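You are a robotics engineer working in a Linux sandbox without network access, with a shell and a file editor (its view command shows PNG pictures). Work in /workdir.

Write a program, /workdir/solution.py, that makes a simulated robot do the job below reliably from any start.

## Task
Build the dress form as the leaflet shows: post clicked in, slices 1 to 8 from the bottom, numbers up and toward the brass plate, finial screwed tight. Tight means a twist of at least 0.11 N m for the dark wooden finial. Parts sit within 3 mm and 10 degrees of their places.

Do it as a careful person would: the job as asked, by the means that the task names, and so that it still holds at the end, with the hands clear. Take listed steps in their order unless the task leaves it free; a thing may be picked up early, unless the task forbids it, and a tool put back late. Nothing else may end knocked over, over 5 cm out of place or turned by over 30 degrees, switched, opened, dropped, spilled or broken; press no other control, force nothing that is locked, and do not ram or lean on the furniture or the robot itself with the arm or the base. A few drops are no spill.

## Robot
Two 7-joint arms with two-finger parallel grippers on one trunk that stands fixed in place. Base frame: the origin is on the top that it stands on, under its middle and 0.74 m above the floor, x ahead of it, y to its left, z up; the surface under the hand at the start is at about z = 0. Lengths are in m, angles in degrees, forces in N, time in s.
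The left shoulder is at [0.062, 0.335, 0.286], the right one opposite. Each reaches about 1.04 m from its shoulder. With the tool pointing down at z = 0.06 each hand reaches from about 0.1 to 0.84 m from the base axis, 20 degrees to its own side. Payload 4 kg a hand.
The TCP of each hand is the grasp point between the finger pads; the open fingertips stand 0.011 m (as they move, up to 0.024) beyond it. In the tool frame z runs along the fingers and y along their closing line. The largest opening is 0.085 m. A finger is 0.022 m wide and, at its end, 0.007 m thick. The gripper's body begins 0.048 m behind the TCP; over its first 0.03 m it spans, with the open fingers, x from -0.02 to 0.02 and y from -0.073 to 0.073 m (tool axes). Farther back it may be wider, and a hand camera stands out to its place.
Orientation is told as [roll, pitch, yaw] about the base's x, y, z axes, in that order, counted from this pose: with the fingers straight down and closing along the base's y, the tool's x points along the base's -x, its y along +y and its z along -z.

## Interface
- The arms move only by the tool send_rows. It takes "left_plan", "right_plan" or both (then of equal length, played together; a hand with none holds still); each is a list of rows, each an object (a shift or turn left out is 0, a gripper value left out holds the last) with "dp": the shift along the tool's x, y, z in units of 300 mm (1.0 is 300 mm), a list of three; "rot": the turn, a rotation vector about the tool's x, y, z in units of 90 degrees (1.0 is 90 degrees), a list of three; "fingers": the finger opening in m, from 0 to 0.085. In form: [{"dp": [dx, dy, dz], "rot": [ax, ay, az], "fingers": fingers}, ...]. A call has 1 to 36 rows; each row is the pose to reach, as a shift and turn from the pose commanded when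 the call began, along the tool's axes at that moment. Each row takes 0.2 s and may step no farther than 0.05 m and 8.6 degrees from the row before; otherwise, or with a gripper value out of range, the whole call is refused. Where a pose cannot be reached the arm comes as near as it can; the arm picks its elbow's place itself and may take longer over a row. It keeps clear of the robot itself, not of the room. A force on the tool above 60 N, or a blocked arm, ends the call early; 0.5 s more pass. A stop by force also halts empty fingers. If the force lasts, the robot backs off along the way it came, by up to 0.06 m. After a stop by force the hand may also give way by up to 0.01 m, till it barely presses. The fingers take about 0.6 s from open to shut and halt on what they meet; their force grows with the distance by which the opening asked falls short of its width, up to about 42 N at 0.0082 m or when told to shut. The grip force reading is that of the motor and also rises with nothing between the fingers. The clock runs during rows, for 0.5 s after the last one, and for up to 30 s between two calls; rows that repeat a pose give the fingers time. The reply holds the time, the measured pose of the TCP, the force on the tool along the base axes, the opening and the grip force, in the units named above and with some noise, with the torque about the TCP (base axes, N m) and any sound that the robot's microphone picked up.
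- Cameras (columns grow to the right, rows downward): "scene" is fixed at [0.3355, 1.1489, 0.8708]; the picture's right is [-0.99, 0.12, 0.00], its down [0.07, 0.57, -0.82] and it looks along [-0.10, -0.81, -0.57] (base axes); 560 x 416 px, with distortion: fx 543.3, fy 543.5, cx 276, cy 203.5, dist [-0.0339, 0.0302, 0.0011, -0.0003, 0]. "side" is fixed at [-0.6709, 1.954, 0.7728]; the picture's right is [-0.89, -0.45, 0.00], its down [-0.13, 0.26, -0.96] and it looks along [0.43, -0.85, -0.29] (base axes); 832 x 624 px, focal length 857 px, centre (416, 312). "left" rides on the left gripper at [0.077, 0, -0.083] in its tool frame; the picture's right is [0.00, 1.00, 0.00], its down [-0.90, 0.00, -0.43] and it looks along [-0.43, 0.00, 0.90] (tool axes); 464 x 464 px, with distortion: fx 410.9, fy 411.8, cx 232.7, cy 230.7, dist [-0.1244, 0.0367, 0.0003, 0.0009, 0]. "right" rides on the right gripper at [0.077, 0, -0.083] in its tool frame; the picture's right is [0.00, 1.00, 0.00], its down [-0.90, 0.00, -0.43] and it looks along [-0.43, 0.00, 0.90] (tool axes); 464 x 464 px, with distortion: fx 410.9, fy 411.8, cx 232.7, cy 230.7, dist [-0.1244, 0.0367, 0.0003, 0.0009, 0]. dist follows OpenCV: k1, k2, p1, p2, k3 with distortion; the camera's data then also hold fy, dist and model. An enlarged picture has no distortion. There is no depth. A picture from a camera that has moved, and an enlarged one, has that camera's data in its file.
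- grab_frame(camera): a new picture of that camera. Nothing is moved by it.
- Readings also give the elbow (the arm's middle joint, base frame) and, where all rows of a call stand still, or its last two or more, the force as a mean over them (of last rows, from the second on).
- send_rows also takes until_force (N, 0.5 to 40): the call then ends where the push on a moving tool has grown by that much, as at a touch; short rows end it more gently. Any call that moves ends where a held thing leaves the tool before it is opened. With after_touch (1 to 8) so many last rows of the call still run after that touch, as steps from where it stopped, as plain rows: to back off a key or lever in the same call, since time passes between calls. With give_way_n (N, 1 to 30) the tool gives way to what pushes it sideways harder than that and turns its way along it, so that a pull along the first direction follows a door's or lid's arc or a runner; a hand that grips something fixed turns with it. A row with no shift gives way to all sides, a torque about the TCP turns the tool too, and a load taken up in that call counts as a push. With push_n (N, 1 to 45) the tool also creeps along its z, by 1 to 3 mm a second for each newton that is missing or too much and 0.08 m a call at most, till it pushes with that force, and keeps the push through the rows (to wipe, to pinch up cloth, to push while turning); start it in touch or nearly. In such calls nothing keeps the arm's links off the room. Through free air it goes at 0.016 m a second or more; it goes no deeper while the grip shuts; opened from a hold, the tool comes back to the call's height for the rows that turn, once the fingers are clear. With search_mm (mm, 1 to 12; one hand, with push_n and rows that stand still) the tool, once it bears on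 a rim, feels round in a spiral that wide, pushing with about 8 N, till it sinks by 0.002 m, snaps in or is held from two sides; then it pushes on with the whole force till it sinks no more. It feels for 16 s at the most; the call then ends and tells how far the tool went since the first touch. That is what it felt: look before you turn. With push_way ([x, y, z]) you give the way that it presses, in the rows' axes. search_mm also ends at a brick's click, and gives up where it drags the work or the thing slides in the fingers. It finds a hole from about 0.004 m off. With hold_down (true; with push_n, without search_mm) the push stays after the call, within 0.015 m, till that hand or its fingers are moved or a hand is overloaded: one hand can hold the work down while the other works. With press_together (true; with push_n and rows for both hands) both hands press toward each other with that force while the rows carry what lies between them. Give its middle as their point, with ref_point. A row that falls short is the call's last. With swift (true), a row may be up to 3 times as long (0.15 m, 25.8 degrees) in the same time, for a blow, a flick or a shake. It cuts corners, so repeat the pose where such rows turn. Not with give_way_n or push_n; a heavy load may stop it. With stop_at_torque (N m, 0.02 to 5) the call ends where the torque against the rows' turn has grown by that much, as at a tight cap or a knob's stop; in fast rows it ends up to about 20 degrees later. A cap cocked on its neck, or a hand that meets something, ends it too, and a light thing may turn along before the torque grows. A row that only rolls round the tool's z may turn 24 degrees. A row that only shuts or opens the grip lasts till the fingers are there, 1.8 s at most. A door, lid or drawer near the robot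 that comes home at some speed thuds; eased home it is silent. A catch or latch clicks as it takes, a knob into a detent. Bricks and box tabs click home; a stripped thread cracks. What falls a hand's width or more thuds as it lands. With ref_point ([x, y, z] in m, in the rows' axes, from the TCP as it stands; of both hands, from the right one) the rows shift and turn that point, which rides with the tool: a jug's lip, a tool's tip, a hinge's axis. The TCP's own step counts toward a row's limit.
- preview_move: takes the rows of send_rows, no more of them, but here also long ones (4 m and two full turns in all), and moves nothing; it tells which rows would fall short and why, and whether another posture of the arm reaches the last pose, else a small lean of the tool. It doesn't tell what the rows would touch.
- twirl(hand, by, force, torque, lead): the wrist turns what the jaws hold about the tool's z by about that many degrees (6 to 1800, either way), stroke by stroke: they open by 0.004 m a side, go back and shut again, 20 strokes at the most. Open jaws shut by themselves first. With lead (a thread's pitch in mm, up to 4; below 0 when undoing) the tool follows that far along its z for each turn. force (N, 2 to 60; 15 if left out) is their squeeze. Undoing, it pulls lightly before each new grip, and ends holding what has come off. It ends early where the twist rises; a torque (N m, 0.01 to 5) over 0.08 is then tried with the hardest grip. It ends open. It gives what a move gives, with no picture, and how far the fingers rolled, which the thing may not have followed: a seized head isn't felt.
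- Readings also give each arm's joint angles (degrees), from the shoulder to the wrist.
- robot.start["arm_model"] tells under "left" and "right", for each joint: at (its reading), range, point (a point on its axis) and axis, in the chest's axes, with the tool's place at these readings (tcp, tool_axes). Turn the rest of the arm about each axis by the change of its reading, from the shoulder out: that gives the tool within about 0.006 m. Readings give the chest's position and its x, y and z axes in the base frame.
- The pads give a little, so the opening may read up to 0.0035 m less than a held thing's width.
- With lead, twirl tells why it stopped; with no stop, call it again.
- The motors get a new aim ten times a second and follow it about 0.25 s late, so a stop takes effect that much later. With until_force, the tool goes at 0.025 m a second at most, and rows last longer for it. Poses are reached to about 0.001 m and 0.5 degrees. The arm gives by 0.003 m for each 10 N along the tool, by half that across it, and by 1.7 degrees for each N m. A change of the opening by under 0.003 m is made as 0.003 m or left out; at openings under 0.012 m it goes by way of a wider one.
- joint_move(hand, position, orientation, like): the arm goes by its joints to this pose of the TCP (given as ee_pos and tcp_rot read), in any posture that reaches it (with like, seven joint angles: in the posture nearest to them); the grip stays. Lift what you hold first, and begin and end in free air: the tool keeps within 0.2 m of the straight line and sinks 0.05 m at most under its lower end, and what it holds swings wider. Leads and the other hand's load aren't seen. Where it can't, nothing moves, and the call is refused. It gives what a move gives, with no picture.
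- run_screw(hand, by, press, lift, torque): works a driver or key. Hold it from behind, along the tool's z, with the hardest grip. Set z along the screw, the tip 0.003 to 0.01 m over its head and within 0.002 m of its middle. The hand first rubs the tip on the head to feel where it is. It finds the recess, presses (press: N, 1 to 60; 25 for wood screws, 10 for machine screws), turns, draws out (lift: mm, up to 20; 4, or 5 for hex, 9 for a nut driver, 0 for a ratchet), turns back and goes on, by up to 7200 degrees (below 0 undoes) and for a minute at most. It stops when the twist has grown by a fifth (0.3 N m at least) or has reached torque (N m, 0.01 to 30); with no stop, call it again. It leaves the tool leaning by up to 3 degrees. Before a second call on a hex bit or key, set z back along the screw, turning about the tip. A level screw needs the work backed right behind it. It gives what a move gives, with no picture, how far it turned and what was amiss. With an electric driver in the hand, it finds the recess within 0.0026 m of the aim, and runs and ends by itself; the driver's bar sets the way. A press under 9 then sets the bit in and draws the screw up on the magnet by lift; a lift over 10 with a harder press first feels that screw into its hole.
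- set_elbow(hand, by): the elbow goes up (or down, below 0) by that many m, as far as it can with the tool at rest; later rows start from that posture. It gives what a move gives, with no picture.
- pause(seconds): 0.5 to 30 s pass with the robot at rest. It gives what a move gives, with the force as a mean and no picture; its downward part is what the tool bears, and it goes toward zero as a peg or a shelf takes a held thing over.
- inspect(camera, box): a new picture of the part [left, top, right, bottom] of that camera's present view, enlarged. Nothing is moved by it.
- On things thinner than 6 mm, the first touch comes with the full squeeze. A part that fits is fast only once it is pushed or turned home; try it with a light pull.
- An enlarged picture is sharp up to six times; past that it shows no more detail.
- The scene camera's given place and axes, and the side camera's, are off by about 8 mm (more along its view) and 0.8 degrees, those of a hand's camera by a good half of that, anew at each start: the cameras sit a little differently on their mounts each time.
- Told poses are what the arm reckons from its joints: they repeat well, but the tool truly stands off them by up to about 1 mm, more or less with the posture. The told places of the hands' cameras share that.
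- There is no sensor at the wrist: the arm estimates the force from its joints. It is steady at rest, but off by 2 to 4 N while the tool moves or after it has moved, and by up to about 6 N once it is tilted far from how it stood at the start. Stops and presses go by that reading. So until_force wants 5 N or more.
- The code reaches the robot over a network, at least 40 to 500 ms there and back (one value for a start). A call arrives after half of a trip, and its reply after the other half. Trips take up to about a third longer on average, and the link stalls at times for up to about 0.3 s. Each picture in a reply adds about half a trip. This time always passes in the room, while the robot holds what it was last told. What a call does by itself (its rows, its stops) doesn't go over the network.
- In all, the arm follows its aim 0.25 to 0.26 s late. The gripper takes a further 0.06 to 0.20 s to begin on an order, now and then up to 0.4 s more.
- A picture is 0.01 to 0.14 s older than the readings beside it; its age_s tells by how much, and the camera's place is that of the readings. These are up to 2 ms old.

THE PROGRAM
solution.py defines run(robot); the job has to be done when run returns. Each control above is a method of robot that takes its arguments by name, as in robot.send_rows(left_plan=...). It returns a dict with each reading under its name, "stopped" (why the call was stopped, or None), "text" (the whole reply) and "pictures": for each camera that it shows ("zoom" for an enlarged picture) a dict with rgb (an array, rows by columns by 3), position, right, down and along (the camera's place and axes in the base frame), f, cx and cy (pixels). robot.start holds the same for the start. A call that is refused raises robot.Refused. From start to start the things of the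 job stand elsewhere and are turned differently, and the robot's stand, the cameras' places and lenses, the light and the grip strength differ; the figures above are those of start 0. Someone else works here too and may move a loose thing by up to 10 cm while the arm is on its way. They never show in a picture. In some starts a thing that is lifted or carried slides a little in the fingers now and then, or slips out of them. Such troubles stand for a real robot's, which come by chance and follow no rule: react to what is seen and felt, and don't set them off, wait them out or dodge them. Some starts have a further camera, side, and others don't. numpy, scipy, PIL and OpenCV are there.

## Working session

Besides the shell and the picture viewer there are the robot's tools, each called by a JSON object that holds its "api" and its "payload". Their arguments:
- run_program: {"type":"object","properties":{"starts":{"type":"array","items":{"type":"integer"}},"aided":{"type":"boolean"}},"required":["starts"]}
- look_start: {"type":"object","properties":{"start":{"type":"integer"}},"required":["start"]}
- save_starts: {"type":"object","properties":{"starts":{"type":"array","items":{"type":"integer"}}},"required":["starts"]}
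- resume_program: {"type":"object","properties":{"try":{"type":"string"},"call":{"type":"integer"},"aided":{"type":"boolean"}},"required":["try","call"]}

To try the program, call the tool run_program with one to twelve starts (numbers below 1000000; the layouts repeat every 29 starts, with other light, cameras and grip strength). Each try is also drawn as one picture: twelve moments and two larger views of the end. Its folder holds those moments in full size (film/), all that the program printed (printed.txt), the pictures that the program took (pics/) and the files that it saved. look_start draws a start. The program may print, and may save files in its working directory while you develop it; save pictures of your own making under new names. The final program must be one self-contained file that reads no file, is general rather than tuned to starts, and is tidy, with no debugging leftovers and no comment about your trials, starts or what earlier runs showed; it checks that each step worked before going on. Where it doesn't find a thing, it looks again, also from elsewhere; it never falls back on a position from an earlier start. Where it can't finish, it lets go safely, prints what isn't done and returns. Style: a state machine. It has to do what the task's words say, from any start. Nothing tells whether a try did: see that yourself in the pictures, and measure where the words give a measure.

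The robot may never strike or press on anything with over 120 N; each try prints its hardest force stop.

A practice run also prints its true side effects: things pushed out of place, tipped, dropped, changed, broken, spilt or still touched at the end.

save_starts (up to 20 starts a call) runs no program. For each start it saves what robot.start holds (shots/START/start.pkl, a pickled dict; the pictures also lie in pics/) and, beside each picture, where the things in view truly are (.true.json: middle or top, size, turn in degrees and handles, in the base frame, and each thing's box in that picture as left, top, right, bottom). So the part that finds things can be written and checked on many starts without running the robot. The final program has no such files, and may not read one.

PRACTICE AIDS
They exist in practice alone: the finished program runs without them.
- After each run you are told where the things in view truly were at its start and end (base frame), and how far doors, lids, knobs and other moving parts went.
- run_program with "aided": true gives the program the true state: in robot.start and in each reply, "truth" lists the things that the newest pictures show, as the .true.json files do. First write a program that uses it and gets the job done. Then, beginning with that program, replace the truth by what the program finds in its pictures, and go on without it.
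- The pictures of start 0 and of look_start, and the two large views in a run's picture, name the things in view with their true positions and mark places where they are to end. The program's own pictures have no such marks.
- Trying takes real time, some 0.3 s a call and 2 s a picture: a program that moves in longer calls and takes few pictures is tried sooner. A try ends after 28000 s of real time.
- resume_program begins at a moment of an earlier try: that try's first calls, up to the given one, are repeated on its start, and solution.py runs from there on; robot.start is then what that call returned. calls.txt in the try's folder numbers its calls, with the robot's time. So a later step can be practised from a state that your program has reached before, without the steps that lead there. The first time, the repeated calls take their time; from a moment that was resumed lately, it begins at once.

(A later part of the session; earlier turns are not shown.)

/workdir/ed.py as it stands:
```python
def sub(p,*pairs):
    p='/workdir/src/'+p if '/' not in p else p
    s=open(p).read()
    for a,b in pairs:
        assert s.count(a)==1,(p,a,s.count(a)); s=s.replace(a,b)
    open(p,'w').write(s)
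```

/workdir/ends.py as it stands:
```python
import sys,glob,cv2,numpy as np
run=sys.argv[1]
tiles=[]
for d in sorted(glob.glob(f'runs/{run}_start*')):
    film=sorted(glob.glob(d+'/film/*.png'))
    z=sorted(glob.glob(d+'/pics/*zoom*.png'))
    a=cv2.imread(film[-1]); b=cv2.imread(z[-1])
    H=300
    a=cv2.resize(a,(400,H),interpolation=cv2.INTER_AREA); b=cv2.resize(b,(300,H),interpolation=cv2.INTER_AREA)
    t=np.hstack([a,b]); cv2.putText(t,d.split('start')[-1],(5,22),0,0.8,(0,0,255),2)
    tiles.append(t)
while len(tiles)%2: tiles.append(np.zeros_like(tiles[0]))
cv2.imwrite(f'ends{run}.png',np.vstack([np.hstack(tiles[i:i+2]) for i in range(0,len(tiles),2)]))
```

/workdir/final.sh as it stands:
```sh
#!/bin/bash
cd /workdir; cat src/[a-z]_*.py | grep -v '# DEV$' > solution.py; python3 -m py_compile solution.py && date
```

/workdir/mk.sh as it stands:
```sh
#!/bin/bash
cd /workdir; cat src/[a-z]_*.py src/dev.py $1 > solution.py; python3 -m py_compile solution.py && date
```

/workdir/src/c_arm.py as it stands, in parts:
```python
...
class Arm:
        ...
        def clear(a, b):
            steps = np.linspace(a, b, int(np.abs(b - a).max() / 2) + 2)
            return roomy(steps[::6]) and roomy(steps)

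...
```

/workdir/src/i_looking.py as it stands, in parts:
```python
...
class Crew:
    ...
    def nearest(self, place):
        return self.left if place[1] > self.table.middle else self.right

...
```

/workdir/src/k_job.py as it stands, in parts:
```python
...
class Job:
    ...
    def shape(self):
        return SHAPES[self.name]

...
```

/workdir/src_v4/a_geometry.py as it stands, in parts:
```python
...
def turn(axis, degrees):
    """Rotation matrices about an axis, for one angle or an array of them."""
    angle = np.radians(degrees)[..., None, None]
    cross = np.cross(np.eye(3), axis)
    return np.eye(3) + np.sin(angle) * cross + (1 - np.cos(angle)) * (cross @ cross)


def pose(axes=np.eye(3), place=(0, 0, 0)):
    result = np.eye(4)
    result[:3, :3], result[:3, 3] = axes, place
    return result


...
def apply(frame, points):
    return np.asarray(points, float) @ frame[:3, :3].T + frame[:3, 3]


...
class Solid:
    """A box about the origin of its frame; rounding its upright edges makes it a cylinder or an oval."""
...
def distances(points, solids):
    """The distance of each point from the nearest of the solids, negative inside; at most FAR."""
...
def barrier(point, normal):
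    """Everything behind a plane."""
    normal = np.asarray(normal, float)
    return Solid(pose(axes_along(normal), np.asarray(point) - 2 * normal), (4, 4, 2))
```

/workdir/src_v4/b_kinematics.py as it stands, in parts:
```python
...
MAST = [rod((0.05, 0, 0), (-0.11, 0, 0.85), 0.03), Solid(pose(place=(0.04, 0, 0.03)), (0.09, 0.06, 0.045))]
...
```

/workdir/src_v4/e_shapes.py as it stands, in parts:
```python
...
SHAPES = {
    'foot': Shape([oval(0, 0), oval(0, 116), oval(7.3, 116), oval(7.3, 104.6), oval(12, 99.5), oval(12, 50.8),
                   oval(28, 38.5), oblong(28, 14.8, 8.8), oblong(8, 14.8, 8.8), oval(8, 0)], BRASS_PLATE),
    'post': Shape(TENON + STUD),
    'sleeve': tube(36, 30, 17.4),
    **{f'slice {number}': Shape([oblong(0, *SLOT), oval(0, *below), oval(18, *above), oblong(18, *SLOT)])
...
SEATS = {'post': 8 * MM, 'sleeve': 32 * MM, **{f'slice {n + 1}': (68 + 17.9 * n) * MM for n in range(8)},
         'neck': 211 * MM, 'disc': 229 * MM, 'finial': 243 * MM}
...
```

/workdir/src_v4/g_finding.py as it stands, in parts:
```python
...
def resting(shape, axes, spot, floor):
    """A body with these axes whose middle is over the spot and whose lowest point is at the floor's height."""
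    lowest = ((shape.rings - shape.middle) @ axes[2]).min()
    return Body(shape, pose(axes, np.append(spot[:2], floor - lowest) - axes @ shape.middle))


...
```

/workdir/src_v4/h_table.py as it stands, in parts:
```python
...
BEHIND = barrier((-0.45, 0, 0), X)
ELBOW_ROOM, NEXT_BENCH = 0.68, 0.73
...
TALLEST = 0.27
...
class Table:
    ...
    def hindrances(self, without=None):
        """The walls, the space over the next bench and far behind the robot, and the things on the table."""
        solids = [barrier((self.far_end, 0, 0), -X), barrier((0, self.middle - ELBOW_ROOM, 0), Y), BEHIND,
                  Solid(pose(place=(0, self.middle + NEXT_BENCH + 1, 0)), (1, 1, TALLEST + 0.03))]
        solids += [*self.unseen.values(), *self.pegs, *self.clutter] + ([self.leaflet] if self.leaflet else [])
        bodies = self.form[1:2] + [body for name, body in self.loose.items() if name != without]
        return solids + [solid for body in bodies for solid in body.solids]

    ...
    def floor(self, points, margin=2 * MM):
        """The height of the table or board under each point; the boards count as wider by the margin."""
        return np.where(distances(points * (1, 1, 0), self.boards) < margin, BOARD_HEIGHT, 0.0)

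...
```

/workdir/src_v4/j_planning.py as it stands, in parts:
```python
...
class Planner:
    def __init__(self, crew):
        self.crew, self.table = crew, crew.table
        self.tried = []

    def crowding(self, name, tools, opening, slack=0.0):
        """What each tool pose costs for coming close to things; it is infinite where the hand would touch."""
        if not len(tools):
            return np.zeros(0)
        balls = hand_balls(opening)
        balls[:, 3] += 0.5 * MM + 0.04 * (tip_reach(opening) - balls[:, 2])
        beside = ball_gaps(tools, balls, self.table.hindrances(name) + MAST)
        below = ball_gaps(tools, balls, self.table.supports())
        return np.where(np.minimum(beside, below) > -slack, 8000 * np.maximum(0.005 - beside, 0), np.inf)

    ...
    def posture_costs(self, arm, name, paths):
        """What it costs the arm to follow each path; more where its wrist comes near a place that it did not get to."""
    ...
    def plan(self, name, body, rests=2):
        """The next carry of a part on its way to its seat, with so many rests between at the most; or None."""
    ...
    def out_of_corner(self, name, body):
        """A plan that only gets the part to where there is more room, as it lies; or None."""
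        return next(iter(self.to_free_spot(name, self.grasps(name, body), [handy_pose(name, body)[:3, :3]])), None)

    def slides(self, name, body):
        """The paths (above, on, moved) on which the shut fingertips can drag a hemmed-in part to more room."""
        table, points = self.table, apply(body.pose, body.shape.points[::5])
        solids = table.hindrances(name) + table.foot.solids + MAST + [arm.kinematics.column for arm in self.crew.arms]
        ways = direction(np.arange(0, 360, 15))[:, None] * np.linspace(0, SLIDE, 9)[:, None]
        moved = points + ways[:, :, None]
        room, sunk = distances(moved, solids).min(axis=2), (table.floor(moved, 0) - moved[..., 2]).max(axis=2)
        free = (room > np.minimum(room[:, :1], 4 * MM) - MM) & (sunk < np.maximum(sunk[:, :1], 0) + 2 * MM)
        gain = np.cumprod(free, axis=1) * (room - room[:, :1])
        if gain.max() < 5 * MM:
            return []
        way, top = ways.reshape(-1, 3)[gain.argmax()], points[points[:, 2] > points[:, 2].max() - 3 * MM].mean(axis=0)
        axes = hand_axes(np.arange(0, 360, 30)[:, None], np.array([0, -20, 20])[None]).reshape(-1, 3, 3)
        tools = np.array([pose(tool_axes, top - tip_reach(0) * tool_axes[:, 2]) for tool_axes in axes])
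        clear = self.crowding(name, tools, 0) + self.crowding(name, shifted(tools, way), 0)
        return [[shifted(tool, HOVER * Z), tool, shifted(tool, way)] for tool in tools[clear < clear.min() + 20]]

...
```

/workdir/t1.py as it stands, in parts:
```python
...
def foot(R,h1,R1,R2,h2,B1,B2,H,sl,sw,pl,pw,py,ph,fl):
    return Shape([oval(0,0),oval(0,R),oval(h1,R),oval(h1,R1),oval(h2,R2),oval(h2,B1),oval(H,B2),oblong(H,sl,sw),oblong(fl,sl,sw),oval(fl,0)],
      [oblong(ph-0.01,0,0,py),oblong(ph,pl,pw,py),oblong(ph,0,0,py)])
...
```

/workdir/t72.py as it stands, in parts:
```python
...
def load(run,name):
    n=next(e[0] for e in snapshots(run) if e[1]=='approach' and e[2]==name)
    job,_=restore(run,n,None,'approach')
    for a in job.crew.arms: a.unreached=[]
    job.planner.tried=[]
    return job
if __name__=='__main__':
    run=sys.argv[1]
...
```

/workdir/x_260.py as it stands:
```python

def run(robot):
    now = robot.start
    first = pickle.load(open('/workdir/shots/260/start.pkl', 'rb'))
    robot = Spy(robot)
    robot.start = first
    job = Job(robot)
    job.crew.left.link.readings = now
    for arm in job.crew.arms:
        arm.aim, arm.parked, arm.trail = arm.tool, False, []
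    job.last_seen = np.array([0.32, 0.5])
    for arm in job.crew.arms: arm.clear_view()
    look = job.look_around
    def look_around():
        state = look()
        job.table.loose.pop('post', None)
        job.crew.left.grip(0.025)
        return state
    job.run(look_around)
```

View /workdir/sides2.png

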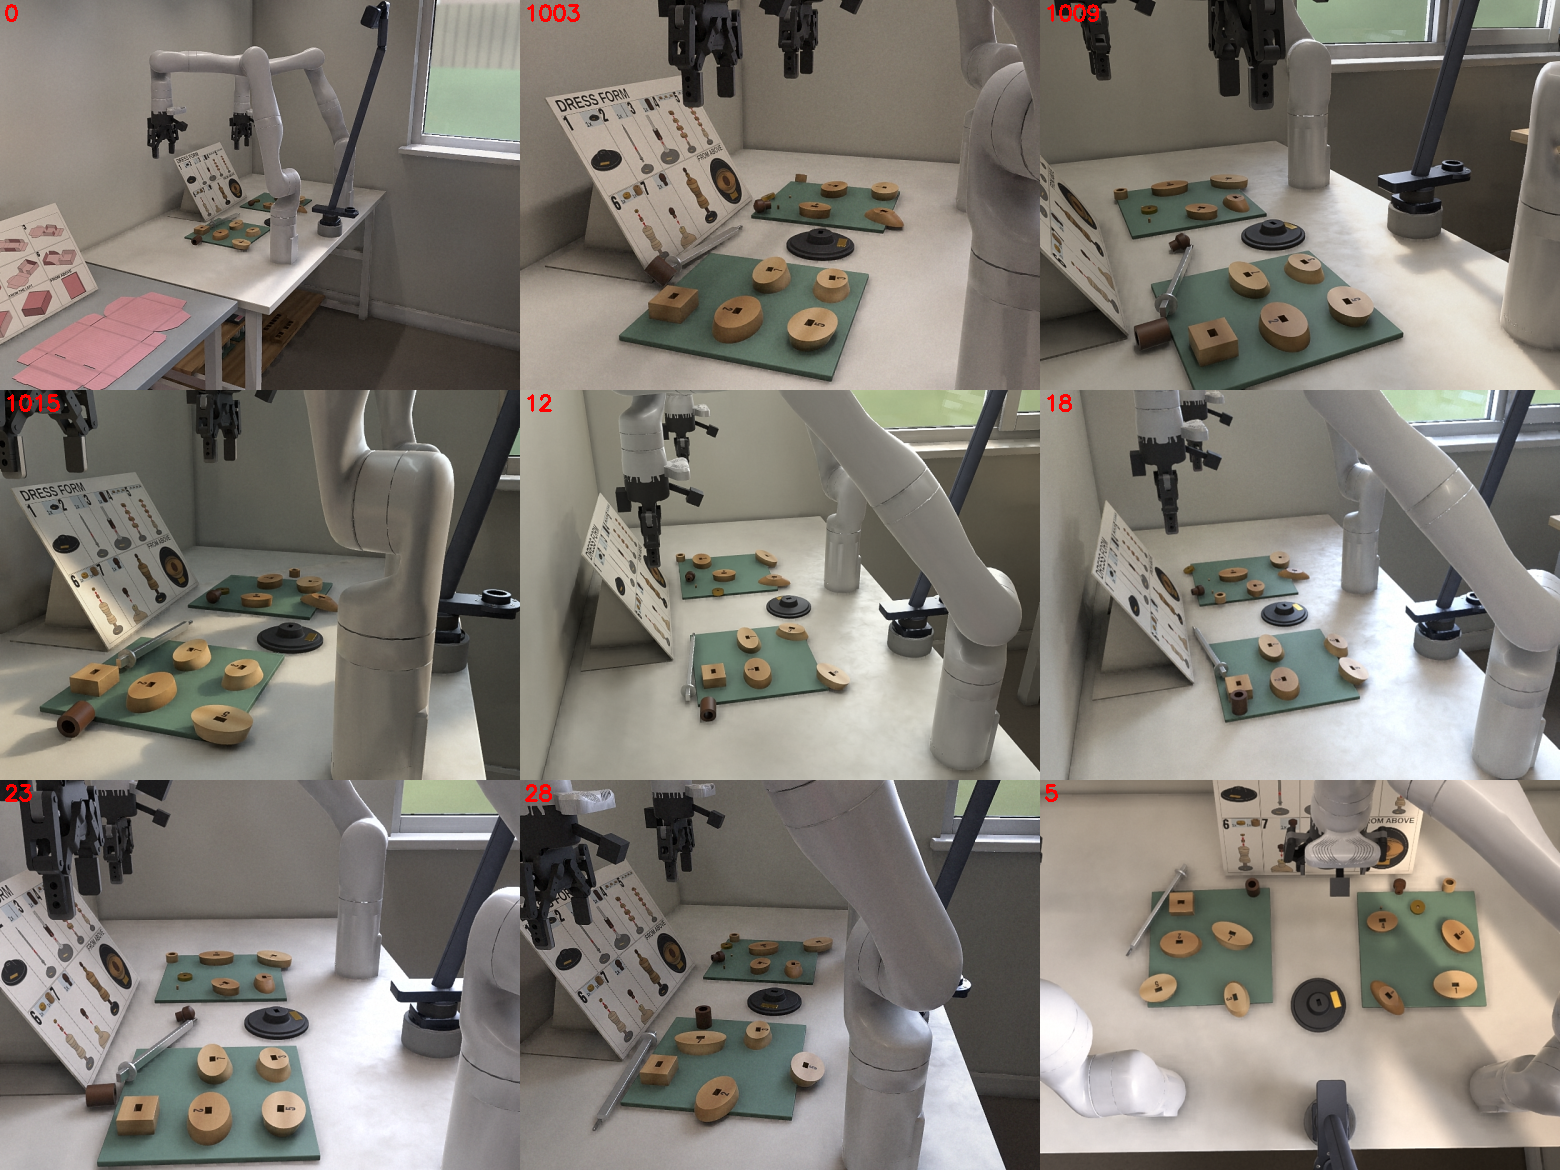

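```bash
cd /workdir && python - <<'EOF'
from ed import sub
sub('h_table.py',("""        solids = [barrier((self.far_end, 0, 0), -X), barrier((0, self.middle - ELBOW_ROOM, 0), Y), BEHIND,
                  Solid(pose(place=(0, self.middle + NEXT_BENCH + 1, 0)), (1, 1, TALLEST + 0.03))]
""","""        next_bench = pose(place=(self.far_end, self.middle + NEXT_BENCH + 1, 0))
        solids = [barrier((self.far_end, 0, 0), -X), barrier((0, self.middle - ELBOW_ROOM, 0), Y), BEHIND,
                  Solid(next_bench, (1, 1, 0.12)), Solid(next_bench, (0.35, 1, TALLEST + 0.03))]
"""))
sub('j_planning.py',("""        self.tried = []
""","""        self.trunk, self.tried = MAST + [arm.kinematics.column for arm in crew.arms], []
"""),("self.table.hindrances(name) + MAST)","self.table.hindrances(name) + self.trunk)"),
("table.foot.solids + MAST + [arm.kinematics.column for arm in self.crew.arms]","table.foot.solids + self.trunk"))
EOF
cat > t76.py <<'EOF'
from t72 import *
from multiprocessing import Pool
def fresh(run):
    job=load(run,'post'); job.planner.trunk=MAST+[a.kinematics.column for a in job.crew.arms]; return job
def one(a):
    run,name,x,y,yaw=a
    job=fresh(run); t=job.table; t.loose.clear(); t.clutter=[]
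    t.built=list(SEATS)[:list(SEATS).index(name)]
    p=np.array([x,t.middle+y,0.]); body=resting(SHAPES[name],turn(Z,yaw)@turn(Y,93 if name=='post' else 0),p,t.floor(p))
    pts=apply(body.pose,body.shape.points)
    if distances(pts,job.planner.trunk+[t.leaflet]+t.foot.solids).min()<0 or pts[:,0].min()<-0.02 or pts[:,0].max()>t.far_end+0.05: return '#'
    t.loose[name]=body
    pl=job.planner.plan(name,body) or job.planner.out_of_corner(name,body)
    if not pl: return 's' if (P:=job.planner.slides(name,body)) and np.isfinite(job.planner.posture_costs(job.crew.nearest(p),name,P)).any() else '-'
    return pl.arm.name[0]
if __name__=='__main__':
    run=sys.argv[1]
    job=fresh(run); pl=job.planner.plan('post',job.table.loose['post']); print(pl and (pl.arm.name,pl.cost,pl.rest))
    xs=[0.62,0.5,0.3,0.2,0.13,0.06]; ys=np.arange(0.6,-0.61,-0.15)
    with Pool(os.cpu_count()) as P:
        for name,yaws in (('slice 3',(0,90)),('post',(0,90,180,270))):
            print(name)
            for x in xs:
                r=P.map(one,[(run,name,x,y,yaw) for y in ys for yaw in yaws]); n=len(yaws)
                print('%.2f'%x,' '.join(''.join(r[i*n:i*n+n]) for i in range(len(ys))),flush=True)
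EOF
nproc; OMP_NUM_THREADS=1 OPENBLAS_NUM_THREADS=1 timeout 570 python t76.py 058_start260
```

```text
2
('right', np.float64(195.98726057863047), None)
slice 3
0.62 ls ls ss ## ## ## rs rs rs
0.50 ll rr rl ## ## ## rr rr rr
0.30 lr lr rr rr ## lr rr rl rr
0.20 lr lr rr rr ## ll rr rr rr
0.13 ll #- rr ## ## ll #- rr rr
0.06 ll ## rr ## ## ll ## rr rr
post
0.62 #s#s #s#s #### #### #### #### #### #s#s #-#s
0.50 llll llrr r#r# #### #### #### r#r# rrrr rrrr
0.30 lrlr lrlr rllr rrrl #### rllr rlrr rlrl rrrr
0.20 lllr #l#r rlrr #rlr #### lrlr #l#r rlrr rlrr
0.13 llll #-#s rrrr ##r# #### llll #r#- rrrr rrrr
0.06 #l#l #### #### #### #### #### #### #r#r #r#r
```

```bash
cd /workdir && ./mk.sh x_260.py
```

```text
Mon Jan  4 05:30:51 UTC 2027
```

{"api": "resume_program", "payload": {"try": "056_start260", "call": 111}}

```text
start 260: the program ran to its end; ended at 1646 s after 637 calls; force stops 0; side effects: none; picture: runs/059_start260/film.png
truly, at the start (base frame, m): dress form foot middle [0.254, -0.079, 0.014], turned 172.0 degrees; long dark sleeve middle [0.373, 0.042, 0.026], turned 83.0 degrees; dress form slice middle [0.18, -0.393, 0.017], turned -140.0 degrees; dress form slice middle [0.293, 0.256, 0.017], turned -103.0 degrees; dress form slice middle [0.263, 0.073, 0.017], turned -86.0 degrees; dress form slice middle [0.31, -0.231, 0.017], turned -101.0 degrees; dress form slice middle [0.166, 0.169, 0.014], turned -94.0 degrees; dress form slice middle [0.32, -0.346, 0.017], turned -154.0 degrees; dress form slice middle [0.359, 0.115, 0.017], turned -172.0 degrees; dress form slice middle [0.23, -0.235, 0.017], turned -82.0 degrees; short pale neck middle [0.415, -0.418, 0.017], turned 151.0 degrees; brass neck disc middle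 [0.426, -0.367, 0.012], turned 166.0 degrees; flat metal post middle [0.454, 0.211, 0.01], turned 1.0 degrees; dark wooden finial middle [0.422, -0.264, 0.022], turned -134.0 degrees; dress form leaflet middle [0.577, -0.044, 0.133], turned -91.0 degrees; post board middle [0.308, 0.145, 0.016], turned -90.0 degrees
truly, at the end (base frame, m): dress form foot middle [0.254, -0.079, 0.014], turned 172.0 degrees; long dark sleeve middle [0.254, -0.079, 0.05], turned 55.0 degrees; dress form slice middle [0.253, -0.08, 0.077], turned 172.0 degrees; dress form slice middle [0.253, -0.08, 0.095], turned 172.0 degrees; dress form slice middle [0.253, -0.08, 0.113], turned 173.0 degrees; dress form slice middle [0.253, -0.078, 0.131], turned 171.0 degrees; dress form slice middle [0.254, -0.075, 0.149], turned 172.0 degrees; dress form slice middle [0.254, -0.074, 0.167], turned 173.0 degrees; dress form slice middle [0.254, -0.076, 0.185], turned 172.0 degrees; dress form slice middle [0.253, -0.079, 0.203], turned 171.0 degrees; short pale neck middle [0.254, -0.079, 0.221], turned 124.0 degrees; brass neck disc middle [0.253, -0.079, 0.234], turned 117.0 degrees; flat metal post middle [0.254, -0.079, 0.128], turned 172.0 degrees; dark wooden finial middle [0.254, -0.079, 0.255], turned -39.0 degrees
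slice 7: it slipped out of the fingers
neck: the right arm was stopped on its way: stopped (right hand): the held thing left the tool; the commanded pose is now the measured one
neck: it slipped out of the fingers
finial: the right arm was stopped on its way: stopped (right hand): the held thing left the tool; the commanded pose is now the measured one
finial: the left arm was stopped on its way: stopped (left hand): the held thing left the tool; the commanded pose is now the measured one
The dress form is built.
```

```bash
cd /workdir && ./final.sh && cp solution.py final_v5.py && rm -rf src_v5 && cp -r src src_v5 && diff final_v4.py final_v5.py; awk 'length>120' solution.py | wc -l; grep -c -E "DEV|pickle|snapshot|Spy" solution.py; python ends.py 055; python ends.py 056; python -c "
import cv2,numpy as np
a=np.vstack([cv2.imread('ends055.png'),cv2.imread('ends056.png')]); a=np.hstack([a[:1500],a[1500:]]); cv2.imwrite('ends55_56.png',cv2.resize(a,None,fx=0.6,fy=0.6,interpolation=cv2.INTER_AREA))"
```

```text
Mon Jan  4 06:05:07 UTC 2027
380a381,385
>     def clear_view(self):
>         """Open the fingers wide, so that they hide little from the camera."""
>         if self.opening < WIDEST - 5 * MM:
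>             self.grip(WIDEST)
> 
1231a1237
>         next_bench = pose(place=(self.far_end, self.middle + NEXT_BENCH + 1, 0))
1233c1239
<                   Solid(pose(place=(0, self.middle + NEXT_BENCH + 1, 0)), (1, 1, TALLEST + 0.03))]
---
>                   Solid(next_bench, (1, 1, 0.12)), Solid(next_bench, (0.35, 1, TALLEST + 0.03))]
1465a1472
>         arm.clear_view()
1627c1634
<         self.tried = []
---
>         self.trunk, self.tried = MAST + [arm.kinematics.column for arm in crew.arms], []
1635c1642
<         beside = ball_gaps(tools, balls, self.table.hindrances(name) + MAST)
---
>         beside = ball_gaps(tools, balls, self.table.hindrances(name) + self.trunk)
1779c1786
<         solids = table.hindrances(name) + table.foot.solids + MAST + [arm.kinematics.column for arm in self.crew.arms]
---
>         solids = table.hindrances(name) + table.foot.solids + self.trunk
1818a1826,1829
> # Views that together cover the table: how far ahead, and how far aside of the foot.
> SEARCH_PLACES = [(0.3, 0)] + [(ahead, side * aside) for side in (1, -1)
>                               for ahead, aside in ((0.37, 0.24), (0.42, 0.48), (0.18, 0.15), (0.18, 0.52))]
> 
1956,1957c1967
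<         places = [(0.37, 0.24), (0.37, -0.24), (0.3, 0), (0.4, 0.45), (0.4, -0.45), (0.18, 0.15), (0.18, -0.15)]
<         places = [np.array([x, table.middle + y]) for x, y in places]
---
>         places = [np.array([ahead, table.middle + aside]) for ahead, aside in SEARCH_PLACES]
0
0
```

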